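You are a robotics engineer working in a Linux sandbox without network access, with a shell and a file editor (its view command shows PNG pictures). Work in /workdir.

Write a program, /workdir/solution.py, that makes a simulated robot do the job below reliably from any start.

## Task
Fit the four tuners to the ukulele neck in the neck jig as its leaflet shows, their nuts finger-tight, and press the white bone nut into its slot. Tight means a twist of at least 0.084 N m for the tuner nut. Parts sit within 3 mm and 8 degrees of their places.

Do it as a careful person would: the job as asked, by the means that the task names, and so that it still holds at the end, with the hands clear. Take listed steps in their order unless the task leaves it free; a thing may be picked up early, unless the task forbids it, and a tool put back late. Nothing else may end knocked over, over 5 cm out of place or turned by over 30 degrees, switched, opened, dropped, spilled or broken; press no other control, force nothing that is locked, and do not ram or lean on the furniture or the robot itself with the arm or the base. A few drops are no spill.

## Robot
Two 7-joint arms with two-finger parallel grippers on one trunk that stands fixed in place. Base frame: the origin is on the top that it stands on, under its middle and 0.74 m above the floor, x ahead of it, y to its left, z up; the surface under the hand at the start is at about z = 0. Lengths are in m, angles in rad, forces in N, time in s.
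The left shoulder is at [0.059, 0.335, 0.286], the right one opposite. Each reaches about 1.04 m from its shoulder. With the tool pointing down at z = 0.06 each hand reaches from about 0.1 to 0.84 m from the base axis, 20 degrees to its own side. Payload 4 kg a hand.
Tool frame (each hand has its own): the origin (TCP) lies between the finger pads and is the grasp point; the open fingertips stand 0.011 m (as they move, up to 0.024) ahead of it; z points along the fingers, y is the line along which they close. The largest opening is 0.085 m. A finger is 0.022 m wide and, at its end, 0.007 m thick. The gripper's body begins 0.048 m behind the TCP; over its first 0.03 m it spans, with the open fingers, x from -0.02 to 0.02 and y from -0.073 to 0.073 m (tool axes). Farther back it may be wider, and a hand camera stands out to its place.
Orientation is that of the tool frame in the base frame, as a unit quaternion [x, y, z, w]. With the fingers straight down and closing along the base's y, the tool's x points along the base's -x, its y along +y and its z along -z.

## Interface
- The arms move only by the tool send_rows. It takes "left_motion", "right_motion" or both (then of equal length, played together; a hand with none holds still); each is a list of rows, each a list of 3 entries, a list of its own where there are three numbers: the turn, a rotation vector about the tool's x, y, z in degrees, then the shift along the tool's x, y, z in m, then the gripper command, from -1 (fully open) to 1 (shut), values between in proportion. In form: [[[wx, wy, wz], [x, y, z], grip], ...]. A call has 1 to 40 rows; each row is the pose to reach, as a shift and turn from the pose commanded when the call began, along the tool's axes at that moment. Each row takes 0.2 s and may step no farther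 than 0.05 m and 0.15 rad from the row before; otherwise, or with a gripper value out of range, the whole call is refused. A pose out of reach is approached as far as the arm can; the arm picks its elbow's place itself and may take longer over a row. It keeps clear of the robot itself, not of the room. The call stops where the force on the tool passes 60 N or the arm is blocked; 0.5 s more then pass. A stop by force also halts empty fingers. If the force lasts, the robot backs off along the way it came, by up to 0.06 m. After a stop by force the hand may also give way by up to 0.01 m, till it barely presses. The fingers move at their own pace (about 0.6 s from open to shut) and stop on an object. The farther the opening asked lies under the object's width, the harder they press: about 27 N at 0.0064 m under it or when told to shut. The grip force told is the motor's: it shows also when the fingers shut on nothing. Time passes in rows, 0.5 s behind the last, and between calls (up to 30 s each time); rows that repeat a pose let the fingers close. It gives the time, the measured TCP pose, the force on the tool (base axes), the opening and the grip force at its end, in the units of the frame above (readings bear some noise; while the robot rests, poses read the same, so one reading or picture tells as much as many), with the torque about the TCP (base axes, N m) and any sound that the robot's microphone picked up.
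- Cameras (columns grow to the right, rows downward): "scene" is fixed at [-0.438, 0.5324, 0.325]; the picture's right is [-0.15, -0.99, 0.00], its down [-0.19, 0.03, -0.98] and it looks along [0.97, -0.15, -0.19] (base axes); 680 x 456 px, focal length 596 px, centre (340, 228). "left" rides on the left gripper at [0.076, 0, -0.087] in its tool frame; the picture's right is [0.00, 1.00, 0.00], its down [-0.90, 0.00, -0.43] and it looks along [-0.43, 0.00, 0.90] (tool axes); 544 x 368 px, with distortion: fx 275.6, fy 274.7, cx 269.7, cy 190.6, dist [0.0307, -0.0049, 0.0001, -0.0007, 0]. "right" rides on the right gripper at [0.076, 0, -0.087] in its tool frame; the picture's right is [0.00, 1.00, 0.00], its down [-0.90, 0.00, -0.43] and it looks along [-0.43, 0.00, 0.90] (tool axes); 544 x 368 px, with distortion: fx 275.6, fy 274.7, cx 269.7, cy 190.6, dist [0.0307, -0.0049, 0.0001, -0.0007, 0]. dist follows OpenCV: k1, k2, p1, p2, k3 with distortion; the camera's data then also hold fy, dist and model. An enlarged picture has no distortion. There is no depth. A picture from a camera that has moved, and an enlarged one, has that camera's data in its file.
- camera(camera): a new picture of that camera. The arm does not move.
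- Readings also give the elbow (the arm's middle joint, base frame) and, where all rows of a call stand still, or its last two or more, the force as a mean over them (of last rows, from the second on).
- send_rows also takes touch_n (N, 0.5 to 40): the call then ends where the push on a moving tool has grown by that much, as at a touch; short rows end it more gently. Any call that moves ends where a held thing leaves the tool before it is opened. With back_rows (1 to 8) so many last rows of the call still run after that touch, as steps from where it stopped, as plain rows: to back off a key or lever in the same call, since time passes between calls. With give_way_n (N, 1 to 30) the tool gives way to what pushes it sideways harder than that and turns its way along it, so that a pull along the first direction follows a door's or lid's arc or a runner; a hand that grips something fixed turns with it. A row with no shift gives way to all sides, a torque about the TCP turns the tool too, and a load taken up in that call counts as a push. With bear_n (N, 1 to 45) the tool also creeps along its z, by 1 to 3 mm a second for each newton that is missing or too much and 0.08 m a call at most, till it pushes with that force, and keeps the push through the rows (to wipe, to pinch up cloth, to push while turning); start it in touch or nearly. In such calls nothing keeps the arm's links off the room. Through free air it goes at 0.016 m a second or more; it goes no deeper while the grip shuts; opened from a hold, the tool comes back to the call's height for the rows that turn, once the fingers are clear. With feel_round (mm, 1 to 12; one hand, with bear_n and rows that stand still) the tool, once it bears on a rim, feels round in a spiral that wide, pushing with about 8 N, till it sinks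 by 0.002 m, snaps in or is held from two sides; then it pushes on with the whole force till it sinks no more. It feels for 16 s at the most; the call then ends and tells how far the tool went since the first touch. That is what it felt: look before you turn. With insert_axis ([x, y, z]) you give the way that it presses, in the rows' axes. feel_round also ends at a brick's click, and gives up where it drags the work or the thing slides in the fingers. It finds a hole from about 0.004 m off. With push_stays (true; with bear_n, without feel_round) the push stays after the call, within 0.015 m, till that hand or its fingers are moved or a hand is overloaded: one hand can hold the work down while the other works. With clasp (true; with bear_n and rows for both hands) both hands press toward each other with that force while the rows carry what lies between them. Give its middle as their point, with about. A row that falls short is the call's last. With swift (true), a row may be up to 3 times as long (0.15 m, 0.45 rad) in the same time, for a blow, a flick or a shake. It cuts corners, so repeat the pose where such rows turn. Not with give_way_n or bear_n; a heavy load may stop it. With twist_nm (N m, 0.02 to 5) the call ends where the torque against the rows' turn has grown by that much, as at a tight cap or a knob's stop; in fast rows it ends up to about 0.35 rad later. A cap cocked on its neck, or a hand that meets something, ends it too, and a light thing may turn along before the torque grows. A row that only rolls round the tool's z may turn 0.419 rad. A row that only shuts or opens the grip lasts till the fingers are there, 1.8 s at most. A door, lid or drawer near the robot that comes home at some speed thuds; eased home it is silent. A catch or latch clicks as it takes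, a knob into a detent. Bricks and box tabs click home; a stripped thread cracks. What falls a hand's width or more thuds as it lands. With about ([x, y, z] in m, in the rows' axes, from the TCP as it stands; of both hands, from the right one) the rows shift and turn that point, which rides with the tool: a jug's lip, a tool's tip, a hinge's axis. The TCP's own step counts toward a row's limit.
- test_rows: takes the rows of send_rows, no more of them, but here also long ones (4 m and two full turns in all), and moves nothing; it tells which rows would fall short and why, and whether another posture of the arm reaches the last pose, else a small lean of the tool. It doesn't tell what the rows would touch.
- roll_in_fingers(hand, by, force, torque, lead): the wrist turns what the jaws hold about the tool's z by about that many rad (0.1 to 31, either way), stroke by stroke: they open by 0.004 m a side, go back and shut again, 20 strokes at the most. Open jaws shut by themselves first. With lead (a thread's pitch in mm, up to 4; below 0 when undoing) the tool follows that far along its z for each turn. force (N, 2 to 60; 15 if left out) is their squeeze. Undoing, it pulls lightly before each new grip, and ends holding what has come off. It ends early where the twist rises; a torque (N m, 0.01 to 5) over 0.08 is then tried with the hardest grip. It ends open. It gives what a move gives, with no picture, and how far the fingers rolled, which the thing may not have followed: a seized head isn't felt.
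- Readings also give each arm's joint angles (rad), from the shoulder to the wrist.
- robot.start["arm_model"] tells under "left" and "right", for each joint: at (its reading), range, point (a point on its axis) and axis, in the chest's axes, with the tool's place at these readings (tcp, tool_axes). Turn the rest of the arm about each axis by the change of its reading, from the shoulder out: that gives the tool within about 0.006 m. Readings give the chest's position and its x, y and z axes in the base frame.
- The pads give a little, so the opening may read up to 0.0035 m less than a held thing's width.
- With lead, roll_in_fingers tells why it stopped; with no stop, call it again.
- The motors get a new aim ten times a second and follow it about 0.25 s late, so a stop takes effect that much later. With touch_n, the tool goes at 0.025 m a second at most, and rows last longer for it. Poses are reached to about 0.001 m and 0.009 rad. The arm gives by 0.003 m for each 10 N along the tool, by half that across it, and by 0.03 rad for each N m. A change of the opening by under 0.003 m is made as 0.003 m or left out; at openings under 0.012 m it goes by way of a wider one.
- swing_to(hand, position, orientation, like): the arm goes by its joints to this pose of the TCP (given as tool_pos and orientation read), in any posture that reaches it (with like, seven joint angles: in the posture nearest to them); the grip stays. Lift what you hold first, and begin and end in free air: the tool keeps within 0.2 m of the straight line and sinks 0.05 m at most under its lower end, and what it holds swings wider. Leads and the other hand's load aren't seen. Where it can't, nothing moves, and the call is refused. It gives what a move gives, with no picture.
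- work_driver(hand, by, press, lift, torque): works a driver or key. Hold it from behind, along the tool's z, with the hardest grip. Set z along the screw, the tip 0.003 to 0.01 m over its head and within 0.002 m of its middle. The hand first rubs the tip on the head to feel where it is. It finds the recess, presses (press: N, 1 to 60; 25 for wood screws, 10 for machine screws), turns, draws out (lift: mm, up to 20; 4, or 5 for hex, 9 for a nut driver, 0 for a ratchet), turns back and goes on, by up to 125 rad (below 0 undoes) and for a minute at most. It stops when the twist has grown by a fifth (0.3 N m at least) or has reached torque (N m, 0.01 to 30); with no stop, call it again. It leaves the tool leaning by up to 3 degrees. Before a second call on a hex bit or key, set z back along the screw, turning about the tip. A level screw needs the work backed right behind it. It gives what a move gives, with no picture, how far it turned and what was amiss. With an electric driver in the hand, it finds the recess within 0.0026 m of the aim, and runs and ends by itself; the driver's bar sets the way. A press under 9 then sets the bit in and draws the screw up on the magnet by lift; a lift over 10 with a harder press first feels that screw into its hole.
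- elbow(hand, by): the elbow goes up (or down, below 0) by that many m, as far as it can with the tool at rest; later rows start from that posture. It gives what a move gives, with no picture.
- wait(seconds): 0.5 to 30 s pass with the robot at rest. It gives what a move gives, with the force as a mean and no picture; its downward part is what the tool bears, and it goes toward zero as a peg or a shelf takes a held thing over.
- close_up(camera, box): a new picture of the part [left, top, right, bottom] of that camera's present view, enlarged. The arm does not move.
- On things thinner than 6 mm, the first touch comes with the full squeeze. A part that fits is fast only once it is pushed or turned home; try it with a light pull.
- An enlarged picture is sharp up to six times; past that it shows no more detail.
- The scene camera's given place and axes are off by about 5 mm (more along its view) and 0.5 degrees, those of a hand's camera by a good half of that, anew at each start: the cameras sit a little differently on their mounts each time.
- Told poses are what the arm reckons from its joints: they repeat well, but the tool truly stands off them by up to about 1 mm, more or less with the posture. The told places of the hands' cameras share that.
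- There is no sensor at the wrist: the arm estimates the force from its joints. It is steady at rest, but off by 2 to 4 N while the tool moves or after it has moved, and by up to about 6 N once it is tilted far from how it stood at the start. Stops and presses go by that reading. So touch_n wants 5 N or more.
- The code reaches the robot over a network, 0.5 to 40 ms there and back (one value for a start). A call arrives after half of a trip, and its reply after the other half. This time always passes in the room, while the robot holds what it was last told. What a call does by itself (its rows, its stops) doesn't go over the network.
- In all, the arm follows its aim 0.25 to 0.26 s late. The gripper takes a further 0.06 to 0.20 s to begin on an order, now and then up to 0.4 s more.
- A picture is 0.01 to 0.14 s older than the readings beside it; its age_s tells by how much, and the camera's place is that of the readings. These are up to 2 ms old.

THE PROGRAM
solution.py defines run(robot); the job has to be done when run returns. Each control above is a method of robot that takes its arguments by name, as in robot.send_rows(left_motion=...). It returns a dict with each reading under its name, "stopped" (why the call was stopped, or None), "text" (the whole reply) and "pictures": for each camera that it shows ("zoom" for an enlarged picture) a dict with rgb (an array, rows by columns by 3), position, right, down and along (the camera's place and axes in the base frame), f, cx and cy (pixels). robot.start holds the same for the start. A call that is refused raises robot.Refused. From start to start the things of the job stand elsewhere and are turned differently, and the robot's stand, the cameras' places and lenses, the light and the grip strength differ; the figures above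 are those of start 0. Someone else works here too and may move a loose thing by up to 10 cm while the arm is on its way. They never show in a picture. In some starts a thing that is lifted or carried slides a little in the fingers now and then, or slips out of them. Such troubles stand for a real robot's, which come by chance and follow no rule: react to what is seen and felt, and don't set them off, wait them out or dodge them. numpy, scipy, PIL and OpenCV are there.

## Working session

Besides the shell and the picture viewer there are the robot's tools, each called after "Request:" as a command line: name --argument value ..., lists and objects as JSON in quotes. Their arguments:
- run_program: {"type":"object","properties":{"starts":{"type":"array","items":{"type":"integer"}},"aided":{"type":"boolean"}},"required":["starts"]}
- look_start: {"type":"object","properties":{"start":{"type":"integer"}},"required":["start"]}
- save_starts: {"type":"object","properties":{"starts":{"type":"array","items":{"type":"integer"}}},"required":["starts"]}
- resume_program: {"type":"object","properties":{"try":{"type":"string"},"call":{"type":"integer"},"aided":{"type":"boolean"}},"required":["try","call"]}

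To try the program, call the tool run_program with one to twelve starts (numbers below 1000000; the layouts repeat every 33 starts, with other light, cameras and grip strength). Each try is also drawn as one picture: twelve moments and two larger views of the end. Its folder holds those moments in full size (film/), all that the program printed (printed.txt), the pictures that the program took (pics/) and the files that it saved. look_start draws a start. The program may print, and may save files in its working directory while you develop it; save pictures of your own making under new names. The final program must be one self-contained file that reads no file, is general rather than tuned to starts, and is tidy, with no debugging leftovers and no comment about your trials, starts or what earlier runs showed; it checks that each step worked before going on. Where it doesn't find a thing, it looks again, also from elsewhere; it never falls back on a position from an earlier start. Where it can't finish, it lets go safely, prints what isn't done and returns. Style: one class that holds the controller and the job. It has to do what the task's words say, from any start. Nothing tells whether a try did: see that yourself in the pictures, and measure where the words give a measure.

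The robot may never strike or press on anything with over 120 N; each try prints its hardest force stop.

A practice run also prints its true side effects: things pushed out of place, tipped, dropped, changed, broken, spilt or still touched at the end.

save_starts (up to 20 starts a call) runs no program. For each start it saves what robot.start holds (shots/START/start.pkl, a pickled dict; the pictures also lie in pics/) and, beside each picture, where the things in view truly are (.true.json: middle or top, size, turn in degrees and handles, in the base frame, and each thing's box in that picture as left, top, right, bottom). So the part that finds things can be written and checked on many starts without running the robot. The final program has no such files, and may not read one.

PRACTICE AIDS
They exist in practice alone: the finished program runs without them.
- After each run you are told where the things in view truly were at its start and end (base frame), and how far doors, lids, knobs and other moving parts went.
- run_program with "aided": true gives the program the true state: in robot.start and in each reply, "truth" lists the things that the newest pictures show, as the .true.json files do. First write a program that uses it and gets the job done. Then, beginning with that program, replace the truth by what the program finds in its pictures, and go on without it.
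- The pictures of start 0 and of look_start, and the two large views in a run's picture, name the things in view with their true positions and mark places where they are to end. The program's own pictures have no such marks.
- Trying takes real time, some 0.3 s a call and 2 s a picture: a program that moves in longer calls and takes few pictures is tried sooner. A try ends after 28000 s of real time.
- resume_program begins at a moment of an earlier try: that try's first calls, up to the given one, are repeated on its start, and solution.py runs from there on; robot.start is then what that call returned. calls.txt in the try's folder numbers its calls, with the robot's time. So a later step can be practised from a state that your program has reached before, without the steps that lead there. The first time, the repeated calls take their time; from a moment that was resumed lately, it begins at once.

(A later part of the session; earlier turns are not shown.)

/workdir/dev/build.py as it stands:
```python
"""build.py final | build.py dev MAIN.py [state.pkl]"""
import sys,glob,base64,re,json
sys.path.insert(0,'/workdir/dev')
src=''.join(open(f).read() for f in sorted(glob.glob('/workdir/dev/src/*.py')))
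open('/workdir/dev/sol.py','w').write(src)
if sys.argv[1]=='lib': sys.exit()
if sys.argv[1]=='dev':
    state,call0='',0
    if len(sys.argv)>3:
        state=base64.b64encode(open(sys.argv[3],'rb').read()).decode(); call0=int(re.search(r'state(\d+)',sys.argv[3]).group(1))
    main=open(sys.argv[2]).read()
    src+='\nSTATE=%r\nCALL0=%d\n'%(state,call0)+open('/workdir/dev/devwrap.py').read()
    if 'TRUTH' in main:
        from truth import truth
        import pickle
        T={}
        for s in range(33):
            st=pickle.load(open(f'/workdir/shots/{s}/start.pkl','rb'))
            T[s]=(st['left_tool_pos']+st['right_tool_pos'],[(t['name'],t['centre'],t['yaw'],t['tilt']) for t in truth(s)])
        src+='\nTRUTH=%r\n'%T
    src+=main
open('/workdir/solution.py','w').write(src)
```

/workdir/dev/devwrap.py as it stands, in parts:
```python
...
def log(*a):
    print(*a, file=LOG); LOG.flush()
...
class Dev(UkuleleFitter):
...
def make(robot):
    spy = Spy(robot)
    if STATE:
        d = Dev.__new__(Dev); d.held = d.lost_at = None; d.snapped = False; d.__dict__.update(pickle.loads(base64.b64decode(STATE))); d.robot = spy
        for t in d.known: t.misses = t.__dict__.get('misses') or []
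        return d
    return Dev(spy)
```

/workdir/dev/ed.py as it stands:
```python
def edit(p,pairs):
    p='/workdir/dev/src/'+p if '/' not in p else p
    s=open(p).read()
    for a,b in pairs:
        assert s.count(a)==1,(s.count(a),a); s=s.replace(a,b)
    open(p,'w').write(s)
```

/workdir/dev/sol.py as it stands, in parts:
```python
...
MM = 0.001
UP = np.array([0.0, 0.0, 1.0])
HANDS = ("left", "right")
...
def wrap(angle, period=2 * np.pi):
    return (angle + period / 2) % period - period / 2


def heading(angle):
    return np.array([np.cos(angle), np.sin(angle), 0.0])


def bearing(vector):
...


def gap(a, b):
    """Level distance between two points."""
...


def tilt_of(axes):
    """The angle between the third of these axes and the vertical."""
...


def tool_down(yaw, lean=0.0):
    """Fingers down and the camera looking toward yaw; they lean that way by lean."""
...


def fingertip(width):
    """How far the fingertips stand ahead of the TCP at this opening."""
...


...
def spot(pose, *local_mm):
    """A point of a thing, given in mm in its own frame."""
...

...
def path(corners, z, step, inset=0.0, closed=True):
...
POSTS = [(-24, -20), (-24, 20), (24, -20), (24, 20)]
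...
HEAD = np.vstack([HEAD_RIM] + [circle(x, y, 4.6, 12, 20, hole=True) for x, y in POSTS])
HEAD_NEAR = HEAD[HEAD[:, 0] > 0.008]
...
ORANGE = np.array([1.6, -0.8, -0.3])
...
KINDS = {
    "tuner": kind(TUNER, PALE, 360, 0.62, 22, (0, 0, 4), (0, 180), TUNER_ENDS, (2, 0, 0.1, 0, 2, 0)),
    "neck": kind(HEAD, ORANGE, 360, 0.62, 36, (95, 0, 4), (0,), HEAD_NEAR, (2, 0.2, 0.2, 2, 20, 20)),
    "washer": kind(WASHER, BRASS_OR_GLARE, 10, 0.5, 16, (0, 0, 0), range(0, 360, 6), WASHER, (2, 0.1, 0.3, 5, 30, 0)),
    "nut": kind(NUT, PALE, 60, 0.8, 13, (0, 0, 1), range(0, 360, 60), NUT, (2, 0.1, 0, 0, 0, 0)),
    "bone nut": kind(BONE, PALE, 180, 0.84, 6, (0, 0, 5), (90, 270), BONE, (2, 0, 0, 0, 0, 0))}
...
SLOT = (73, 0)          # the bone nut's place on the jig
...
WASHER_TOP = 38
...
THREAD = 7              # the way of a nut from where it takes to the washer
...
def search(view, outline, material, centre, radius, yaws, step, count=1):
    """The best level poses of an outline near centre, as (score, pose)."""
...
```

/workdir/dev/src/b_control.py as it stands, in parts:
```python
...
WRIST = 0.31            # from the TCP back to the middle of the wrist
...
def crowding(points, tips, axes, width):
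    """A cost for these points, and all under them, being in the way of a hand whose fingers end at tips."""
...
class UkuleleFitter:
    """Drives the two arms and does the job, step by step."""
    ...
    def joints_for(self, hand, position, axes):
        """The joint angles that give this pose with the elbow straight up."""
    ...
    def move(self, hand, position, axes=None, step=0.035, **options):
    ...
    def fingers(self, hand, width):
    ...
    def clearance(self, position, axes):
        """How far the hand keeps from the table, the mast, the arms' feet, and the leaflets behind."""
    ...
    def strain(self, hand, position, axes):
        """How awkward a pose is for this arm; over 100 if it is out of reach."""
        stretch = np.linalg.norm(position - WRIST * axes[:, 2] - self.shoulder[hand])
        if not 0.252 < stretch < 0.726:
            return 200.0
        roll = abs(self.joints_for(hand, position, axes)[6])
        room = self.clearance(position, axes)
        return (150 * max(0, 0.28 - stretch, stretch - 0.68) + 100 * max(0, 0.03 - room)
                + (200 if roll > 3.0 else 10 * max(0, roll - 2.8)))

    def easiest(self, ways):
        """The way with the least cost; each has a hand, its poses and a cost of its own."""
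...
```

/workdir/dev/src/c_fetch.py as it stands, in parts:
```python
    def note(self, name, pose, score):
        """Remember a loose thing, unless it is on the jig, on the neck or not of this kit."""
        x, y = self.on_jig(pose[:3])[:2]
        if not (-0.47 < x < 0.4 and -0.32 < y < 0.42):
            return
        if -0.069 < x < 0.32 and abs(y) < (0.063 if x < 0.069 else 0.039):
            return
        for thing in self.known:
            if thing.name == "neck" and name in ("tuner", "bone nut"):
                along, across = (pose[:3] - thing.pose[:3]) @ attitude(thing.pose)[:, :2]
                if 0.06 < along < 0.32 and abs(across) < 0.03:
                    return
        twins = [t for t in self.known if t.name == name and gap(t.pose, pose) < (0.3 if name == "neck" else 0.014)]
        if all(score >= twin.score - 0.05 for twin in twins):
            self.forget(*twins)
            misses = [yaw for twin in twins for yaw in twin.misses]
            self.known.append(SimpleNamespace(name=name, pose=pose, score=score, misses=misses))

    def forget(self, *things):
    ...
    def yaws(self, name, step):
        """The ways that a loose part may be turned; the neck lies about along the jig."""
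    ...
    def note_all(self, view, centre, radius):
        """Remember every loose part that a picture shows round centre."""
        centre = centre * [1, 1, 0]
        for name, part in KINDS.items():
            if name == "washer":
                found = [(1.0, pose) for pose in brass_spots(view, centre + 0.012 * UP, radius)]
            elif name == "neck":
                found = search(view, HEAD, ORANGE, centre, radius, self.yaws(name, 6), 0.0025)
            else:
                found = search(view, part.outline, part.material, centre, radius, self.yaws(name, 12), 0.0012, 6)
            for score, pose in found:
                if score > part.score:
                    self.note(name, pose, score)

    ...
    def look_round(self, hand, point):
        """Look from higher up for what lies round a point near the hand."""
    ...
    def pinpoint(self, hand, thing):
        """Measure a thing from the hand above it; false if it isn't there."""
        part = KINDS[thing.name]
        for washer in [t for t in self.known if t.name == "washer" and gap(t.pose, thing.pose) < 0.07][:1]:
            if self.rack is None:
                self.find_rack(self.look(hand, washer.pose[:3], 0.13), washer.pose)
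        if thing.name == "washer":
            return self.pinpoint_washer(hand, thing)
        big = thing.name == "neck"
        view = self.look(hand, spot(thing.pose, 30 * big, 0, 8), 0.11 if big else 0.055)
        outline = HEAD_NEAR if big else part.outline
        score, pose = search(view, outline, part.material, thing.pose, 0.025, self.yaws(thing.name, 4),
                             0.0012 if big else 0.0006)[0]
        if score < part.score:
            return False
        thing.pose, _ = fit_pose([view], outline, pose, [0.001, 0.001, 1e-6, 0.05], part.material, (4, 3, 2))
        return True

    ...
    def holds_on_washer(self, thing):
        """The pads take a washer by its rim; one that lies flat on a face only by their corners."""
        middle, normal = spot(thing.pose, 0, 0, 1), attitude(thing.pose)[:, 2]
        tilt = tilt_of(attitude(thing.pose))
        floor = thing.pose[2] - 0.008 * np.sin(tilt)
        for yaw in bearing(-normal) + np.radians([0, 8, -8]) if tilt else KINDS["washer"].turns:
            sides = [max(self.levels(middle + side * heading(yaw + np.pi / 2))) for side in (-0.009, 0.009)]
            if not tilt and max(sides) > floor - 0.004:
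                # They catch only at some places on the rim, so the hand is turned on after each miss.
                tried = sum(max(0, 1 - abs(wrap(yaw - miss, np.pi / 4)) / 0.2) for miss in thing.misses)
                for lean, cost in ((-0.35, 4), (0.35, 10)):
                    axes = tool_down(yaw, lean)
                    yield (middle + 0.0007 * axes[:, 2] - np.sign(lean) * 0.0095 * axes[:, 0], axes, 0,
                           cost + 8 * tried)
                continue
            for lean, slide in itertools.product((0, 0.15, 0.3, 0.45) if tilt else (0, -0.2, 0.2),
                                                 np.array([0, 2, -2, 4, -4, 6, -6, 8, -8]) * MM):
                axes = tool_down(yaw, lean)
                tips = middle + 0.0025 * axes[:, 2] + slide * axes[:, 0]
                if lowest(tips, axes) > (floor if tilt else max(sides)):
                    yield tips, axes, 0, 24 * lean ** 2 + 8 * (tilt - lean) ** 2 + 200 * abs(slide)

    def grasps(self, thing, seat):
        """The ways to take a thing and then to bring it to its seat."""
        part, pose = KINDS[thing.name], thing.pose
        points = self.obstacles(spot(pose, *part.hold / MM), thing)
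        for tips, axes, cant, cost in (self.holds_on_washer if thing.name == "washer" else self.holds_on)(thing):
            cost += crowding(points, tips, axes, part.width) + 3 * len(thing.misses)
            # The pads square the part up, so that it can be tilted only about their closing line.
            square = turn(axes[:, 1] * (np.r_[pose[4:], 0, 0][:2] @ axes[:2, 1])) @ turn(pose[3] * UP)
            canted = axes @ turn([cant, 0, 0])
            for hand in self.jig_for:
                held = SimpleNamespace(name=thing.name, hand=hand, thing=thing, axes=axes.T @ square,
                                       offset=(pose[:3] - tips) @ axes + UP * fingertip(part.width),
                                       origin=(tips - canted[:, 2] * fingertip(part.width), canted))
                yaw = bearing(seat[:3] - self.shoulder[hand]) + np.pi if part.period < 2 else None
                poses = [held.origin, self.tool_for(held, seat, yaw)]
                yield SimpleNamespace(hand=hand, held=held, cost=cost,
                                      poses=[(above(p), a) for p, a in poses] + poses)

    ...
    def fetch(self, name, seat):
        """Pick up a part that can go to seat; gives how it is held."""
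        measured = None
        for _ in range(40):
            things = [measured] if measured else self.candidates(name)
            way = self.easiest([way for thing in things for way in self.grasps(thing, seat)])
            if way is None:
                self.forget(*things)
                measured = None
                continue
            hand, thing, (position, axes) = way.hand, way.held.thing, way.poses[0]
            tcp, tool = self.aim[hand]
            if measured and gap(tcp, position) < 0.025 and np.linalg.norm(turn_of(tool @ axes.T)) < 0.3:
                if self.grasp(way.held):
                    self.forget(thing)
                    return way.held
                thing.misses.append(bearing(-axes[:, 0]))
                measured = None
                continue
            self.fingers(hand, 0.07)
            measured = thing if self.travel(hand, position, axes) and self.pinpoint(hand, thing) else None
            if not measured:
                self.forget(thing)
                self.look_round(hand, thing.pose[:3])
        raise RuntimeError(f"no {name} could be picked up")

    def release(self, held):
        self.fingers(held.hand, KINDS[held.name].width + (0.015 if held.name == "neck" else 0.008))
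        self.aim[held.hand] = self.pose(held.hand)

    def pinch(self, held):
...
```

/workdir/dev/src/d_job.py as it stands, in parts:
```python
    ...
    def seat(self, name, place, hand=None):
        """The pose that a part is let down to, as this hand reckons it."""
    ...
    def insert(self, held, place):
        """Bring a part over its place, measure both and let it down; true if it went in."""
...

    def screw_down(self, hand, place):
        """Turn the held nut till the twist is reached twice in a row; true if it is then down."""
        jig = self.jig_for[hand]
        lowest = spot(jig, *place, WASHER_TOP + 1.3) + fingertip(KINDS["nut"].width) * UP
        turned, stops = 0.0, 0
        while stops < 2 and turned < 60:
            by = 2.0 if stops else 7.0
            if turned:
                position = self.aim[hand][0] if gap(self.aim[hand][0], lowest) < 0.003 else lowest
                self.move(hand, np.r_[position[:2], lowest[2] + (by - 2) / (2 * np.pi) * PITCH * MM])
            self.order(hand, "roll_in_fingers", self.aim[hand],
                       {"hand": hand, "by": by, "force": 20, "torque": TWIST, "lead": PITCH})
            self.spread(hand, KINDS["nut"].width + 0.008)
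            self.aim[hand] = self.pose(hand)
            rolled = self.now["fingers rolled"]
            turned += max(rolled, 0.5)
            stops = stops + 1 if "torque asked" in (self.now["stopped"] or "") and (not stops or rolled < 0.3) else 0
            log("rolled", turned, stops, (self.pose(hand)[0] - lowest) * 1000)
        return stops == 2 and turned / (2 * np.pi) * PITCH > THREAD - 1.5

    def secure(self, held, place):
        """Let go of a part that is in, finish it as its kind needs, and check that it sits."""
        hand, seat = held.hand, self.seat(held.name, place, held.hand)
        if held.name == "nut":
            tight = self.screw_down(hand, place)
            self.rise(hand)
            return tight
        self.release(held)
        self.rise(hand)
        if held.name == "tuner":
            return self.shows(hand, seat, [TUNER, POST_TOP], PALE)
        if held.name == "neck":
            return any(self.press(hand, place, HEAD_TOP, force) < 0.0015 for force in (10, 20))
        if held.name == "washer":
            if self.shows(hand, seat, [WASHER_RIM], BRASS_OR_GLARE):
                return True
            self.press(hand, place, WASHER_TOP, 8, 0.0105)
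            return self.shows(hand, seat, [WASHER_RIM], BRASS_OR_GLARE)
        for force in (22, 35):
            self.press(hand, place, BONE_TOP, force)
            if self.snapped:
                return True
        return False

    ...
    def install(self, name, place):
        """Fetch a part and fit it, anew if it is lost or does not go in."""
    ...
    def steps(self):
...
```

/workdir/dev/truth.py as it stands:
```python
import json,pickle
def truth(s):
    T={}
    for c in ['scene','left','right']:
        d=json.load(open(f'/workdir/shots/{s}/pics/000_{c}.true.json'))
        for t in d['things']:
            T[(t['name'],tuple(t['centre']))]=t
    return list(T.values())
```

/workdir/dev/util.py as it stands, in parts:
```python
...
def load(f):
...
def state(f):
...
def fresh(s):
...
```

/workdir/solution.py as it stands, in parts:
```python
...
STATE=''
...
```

```bash
cd /workdir; python3 - <<'E'
import sys; sys.path.insert(0,'dev')
from util import *
out,q=pickle.load(open('/workdir/runs/023_start23/tests.pkl','rb'))
u=fresh(23); u.jig=np.array([0.3196, 0.0903, -0.0004, 1.5713])
for p,a,t,j in out:
    if 'joint' in t and 'no clear' in t: print(j.round(2),round(np.linalg.norm(p-WRIST*a[:,2]-u.shoulder['left']),3),t[40:75])
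for st in (0.25,0.252,0.26,0.28):
    print(st,u.joints_for('left',u.shoulder['left']+[st,0,-WRIST],tool_down(1)))
E
python3 - <<'E'
import sys; sys.path.insert(0,'/workdir/dev')
from ed import edit
edit('b_control.py',[
("""        roll = abs(self.joints_for(hand, position, axes)[6])
        room = self.clearance(position, axes)
        return (150 * max(0, 0.28 - stretch, stretch - 0.68) + 100 * max(0, 0.03 - room)
                + (200 if roll > 3.0 else 10 * max(0, roll - 2.8)))
""","""        bend, roll = np.abs(self.joints_for(hand, position, axes)[5:])
        room = self.clearance(position, axes)
        return (150 * max(0, 0.28 - stretch, stretch - 0.68) + 100 * max(0, 0.03 - room) + 1000 * max(0, 0.006 - room)
                + (200 if roll > 3.0 or bend > 1.95 else 10 * max(0, roll - 2.8)))
"""),
])
edit('c_fetch.py',[
("""        if all(score >= twin.score - 0.05 for twin in twins):
            self.forget(*twins)
            misses = [yaw for twin in twins for yaw in twin.misses]
            self.known.append(SimpleNamespace(name=name, pose=pose, score=score, misses=misses))""",
"""        if not twins:
            self.known.append(SimpleNamespace(name=name, pose=pose, score=score, misses=[]))
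        elif score >= twins[0].score - 0.05:
            twins[0].pose, twins[0].score = pose, score"""),
("""        outline = HEAD_NEAR if big else part.outline
        score, pose = search(view, outline, part.material, thing.pose, 0.025, self.yaws(thing.name, 4),
""","""        outline = HEAD_NEAR if big else part.outline
        if not big:
            self.note_all(view, thing.pose[:3], 0.045)
        score, pose = search(view, outline, part.material, thing.pose, 0.025 if big else 0.01, self.yaws(thing.name, 4),
"""),
("""            elif name == "neck":
                found = search(view, HEAD, ORANGE, centre, radius, self.yaws(name, 6), 0.0025)
""","""            elif name == "neck":
                found = search(view, HEAD, ORANGE, centre, radius, self.yaws(name, 6), 0.0025) * (radius > 0.1)
"""),
("abs(wrap(yaw - miss, np.pi / 4)) / 0.2) for miss in thing.misses)","abs(wrap(yaw - bearing(miss[:, 0]), np.pi / 4)) / 0.2) for miss in thing.misses)"),
("""            cost += crowding(points, tips, axes, part.width) + 3 * len(thing.misses)
""","""            cost += crowding(points, tips, axes, part.width)
            cost += sum(2 + 4 * (np.sum(axes * miss) > 2.99) for miss in thing.misses)
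"""),
("""                thing.misses.append(bearing(-axes[:, 0]))
                measured = None
                continue
            self.fingers(hand, 0.07)
            measured = thing if self.travel(hand, position, axes) and self.pinpoint(hand, thing) else None
            if not measured:
                self.forget(thing)
                self.look_round(hand, thing.pose[:3])
""","""            else:
                self.fingers(hand, 0.07)
                if self.travel(hand, position, axes):
                    measured = thing if self.pinpoint(hand, thing) else None
                    if not measured:
                        self.forget(thing)
                        self.look_round(hand, thing.pose[:3])
                    continue
            thing.misses.append(axes)
            measured = None
"""),
])
edit('d_job.py',[
("""    def screw_down(self, hand, place):
        \"\"\"Turn the held nut till the twist is reached twice in a row; true if it is then down.\"\"\"
        jig = self.jig_for[hand]
        lowest = spot(jig, *place, WASHER_TOP + 1.3) + fingertip(KINDS["nut"].width) * UP
""","""    def screw_down(self, held, place):
        \"\"\"Turn the held nut till the twist is reached twice in a row; true if it is then down.\"\"\"
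        hand, axes = held.hand, self.aim[held.hand][1]
        lowest = spot(self.jig_for[hand], *place, WASHER_TOP + 1.3) + fingertip(KINDS["nut"].width) * UP
        if tilt_of(axes) > 0.03:
            self.release(held)
            self.move(hand, lowest + THREAD * MM * UP, tool_down(bearing(-axes[:, 0])), step=0.003)
"""),
("tight = self.screw_down(hand, place)","tight = self.screw_down(held, place)"),
])
E
cat > dev/quick.py <<'E'
def run(robot):
    d = make(robot)
    def screw_down(held, place):
        if tilt_of(d.aim[held.hand][1]) > 0.03: return UkuleleFitter.screw_down(d, held, place)
        d.release(held); return True
    Dev.screw_down = lambda s, held, place: screw_down(held, place)
    def travel(s, hand, position, axes):
        if s.now['time'] > LIMIT and not getattr(s, 'late', 0):
            s.late = 1; raise RuntimeError('dev time limit')
        return UkuleleFitter.travel(s, hand, position, axes)
    Dev.travel = travel
    if STATE:
        def work():
            for name, place in d.steps()[len(d.fitted):]: d.install(name, place)
        d.work = work
    try: d.run()
    except Exception: log(traceback.format_exc()); raise
LIMIT = 900
E
cat > dev/t11.py <<'E'
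import sys; sys.path.insert(0,'dev')
from util import *
N={'ukulele tuner':'tuner','tuner nut':'nut','white bone nut':'bone nut'}
for s in range(33):
    T=truth(s); u=fresh(s)
    jig=None
    try: jig=JIGS[s]
    except NameError: pass
    u.jig=np.array([0.3196, 0.0903, -0.0004, 1.5713]); u.jig_for={h:u.jig for h in HANDS}; u.active='left'
    for t in T:
        if t['name'] in N and (min(gap(t['centre'],sh) for sh in u.shoulder.values())<0.15 or gap(t['centre'],(0,0))<0.125):
            name=N[t['name']]; yaw=np.radians(t['yaw']+{'tuner':90,'nut':30,'bone nut':0}[name])
            pose=np.r_[t['centre'][:2],0,yaw]
            if name=='tuner': pose[:3]-=0.0117*heading(yaw)
            th=SimpleNamespace(name=name,pose=pose,misses=[])
            w=u.easiest(list(u.grasps(th,u.seat(name,POSTS[0] if name!='bone nut' else SLOT))))
            print(s,name,pose[:2].round(3),w and (w.hand,round(w.cost,1),[round(float(u.clearance(*p)),3) for p in w.poses[::2]],w.poses[0][1][:,2].round(2)))
E
python3 dev/t11.py
```

```text
[ 1.46  0.25  0.    2.77 -0.18 -0.23  2.96] 0.171 : joint 4 at its end (1 is at the s
[1.95 0.32 0.   2.57 1.38 0.33 0.96] 0.23 : joint 4, 7 at its end (1 is at th
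[ 1.38  0.72  0.    2.87  0.25 -0.75  0.35] 0.144 : joint 4 at its end (1 is at the s
[ 1.53  0.58  0.    2.62 -0.1  -0.33  3.12] 0.215 : joint 4 at its end (1 is at the s
[ 1.35  0.56  0.    2.73 -2.79  0.31  0.85] 0.182 : joint 4 at its end (1 is at the s
[ 1.99  0.23  0.    2.7   1.36  0.27 -2.12] 0.191 : joint 4 at its end (1 is at the s
[ 1.19  0.7   0.    2.78 -2.45  0.6   0.79] 0.169 : joint 4 at its end (1 is at the s
0.25 [-0.0053  0.7349  0.      2.5092 -0.001  -0.1027  2.1478]
0.252 [-0.0053  0.7341  0.      2.5028 -0.0011 -0.0955  2.1478]
0.26 [-0.0051  0.7325  0.      2.4781 -0.0014 -0.0691  2.148 ]
0.28 [-0.0049  0.729   0.      2.4137 -0.0005 -0.0013  2.1468]
1 tuner [ 0.06  -0.085] ('left', 0, [0.014, 0.014], array([ 0.,  0., -1.]))
5 bone nut [-0.051 -0.109] ('left', 0, [0.023, 0.023], array([ 0.,  0., -1.]))
7 nut [ 0.181 -0.254] ('left', 0, [0.028, 0.028], array([ 0.,  0., -1.]))
11 tuner [ 0.13  -0.198] ('left', 0, [0.034, 0.034], array([ 0.,  0., -1.]))
14 tuner [0.017 0.103] ('right', 8.1, [0.002, 0.002], array([-0.01, -0.09, -1.  ]))
15 tuner [ 0.123 -0.213] ('left', 8.1, [0.006, 0.006], array([-0.04, -0.08, -1.  ]))
16 nut [ 0.192 -0.268] ('left', 0, [0.031, 0.031], array([ 0.,  0., -1.]))
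19 tuner [ 0.029 -0.252] None
22 nut [0.11  0.036] ('left', 0, [0.026, 0.026], array([ 0.,  0., -1.]))
24 nut [0.148 0.222] ('right', 0, [0.024, 0.024], array([ 0.,  0., -1.]))
28 tuner [ 0.109 -0.018] ('left', 0, [0.02, 0.02], array([ 0.,  0., -1.]))
29 tuner [ 0.038 -0.237] ('left', 18.1, [-0.013, -0.013], array([ 0.22, -0.14, -0.96]))
32 tuner [ 0.117 -0.063] ('left', 0, [0.042, 0.042], array([ 0.,  0., -1.]))
32 tuner [ 0.185 -0.305] ('left', 10.0, [0.006, 0.006], array([-0.03, -0.25, -0.97]))
```

```bash
cd /workdir; python3 dev/build.py dev dev/quick.py; python3 -c "import ast;ast.parse(open('solution.py').read())"; python3 - <<'E'
import sys; sys.path.insert(0,'/workdir/dev')
from util import *
u=state('runs/022_start23/state0358.pkl')
v=load(glob.glob('runs/022_start23/v0369_*')[0]); t=time.time(); u.note_all(v,np.array([0.3474,-0.2026,0]),0.045); print(time.time()-t,[(t.name,t.pose[:2].round(3),round(t.score,2)) for t in u.known])
E
```

```text
0.15784525871276855 [('nut', array([ 0.121, -0.267]), 0.96), ('nut', array([ 0.279, -0.148]), 0.94), ('nut', array([ 0.347, -0.203]), 0.97), ('bone nut', array([ 0.485, -0.216]), 0.93), ('nut', array([ 0.325, -0.198]), 0.94)]
```

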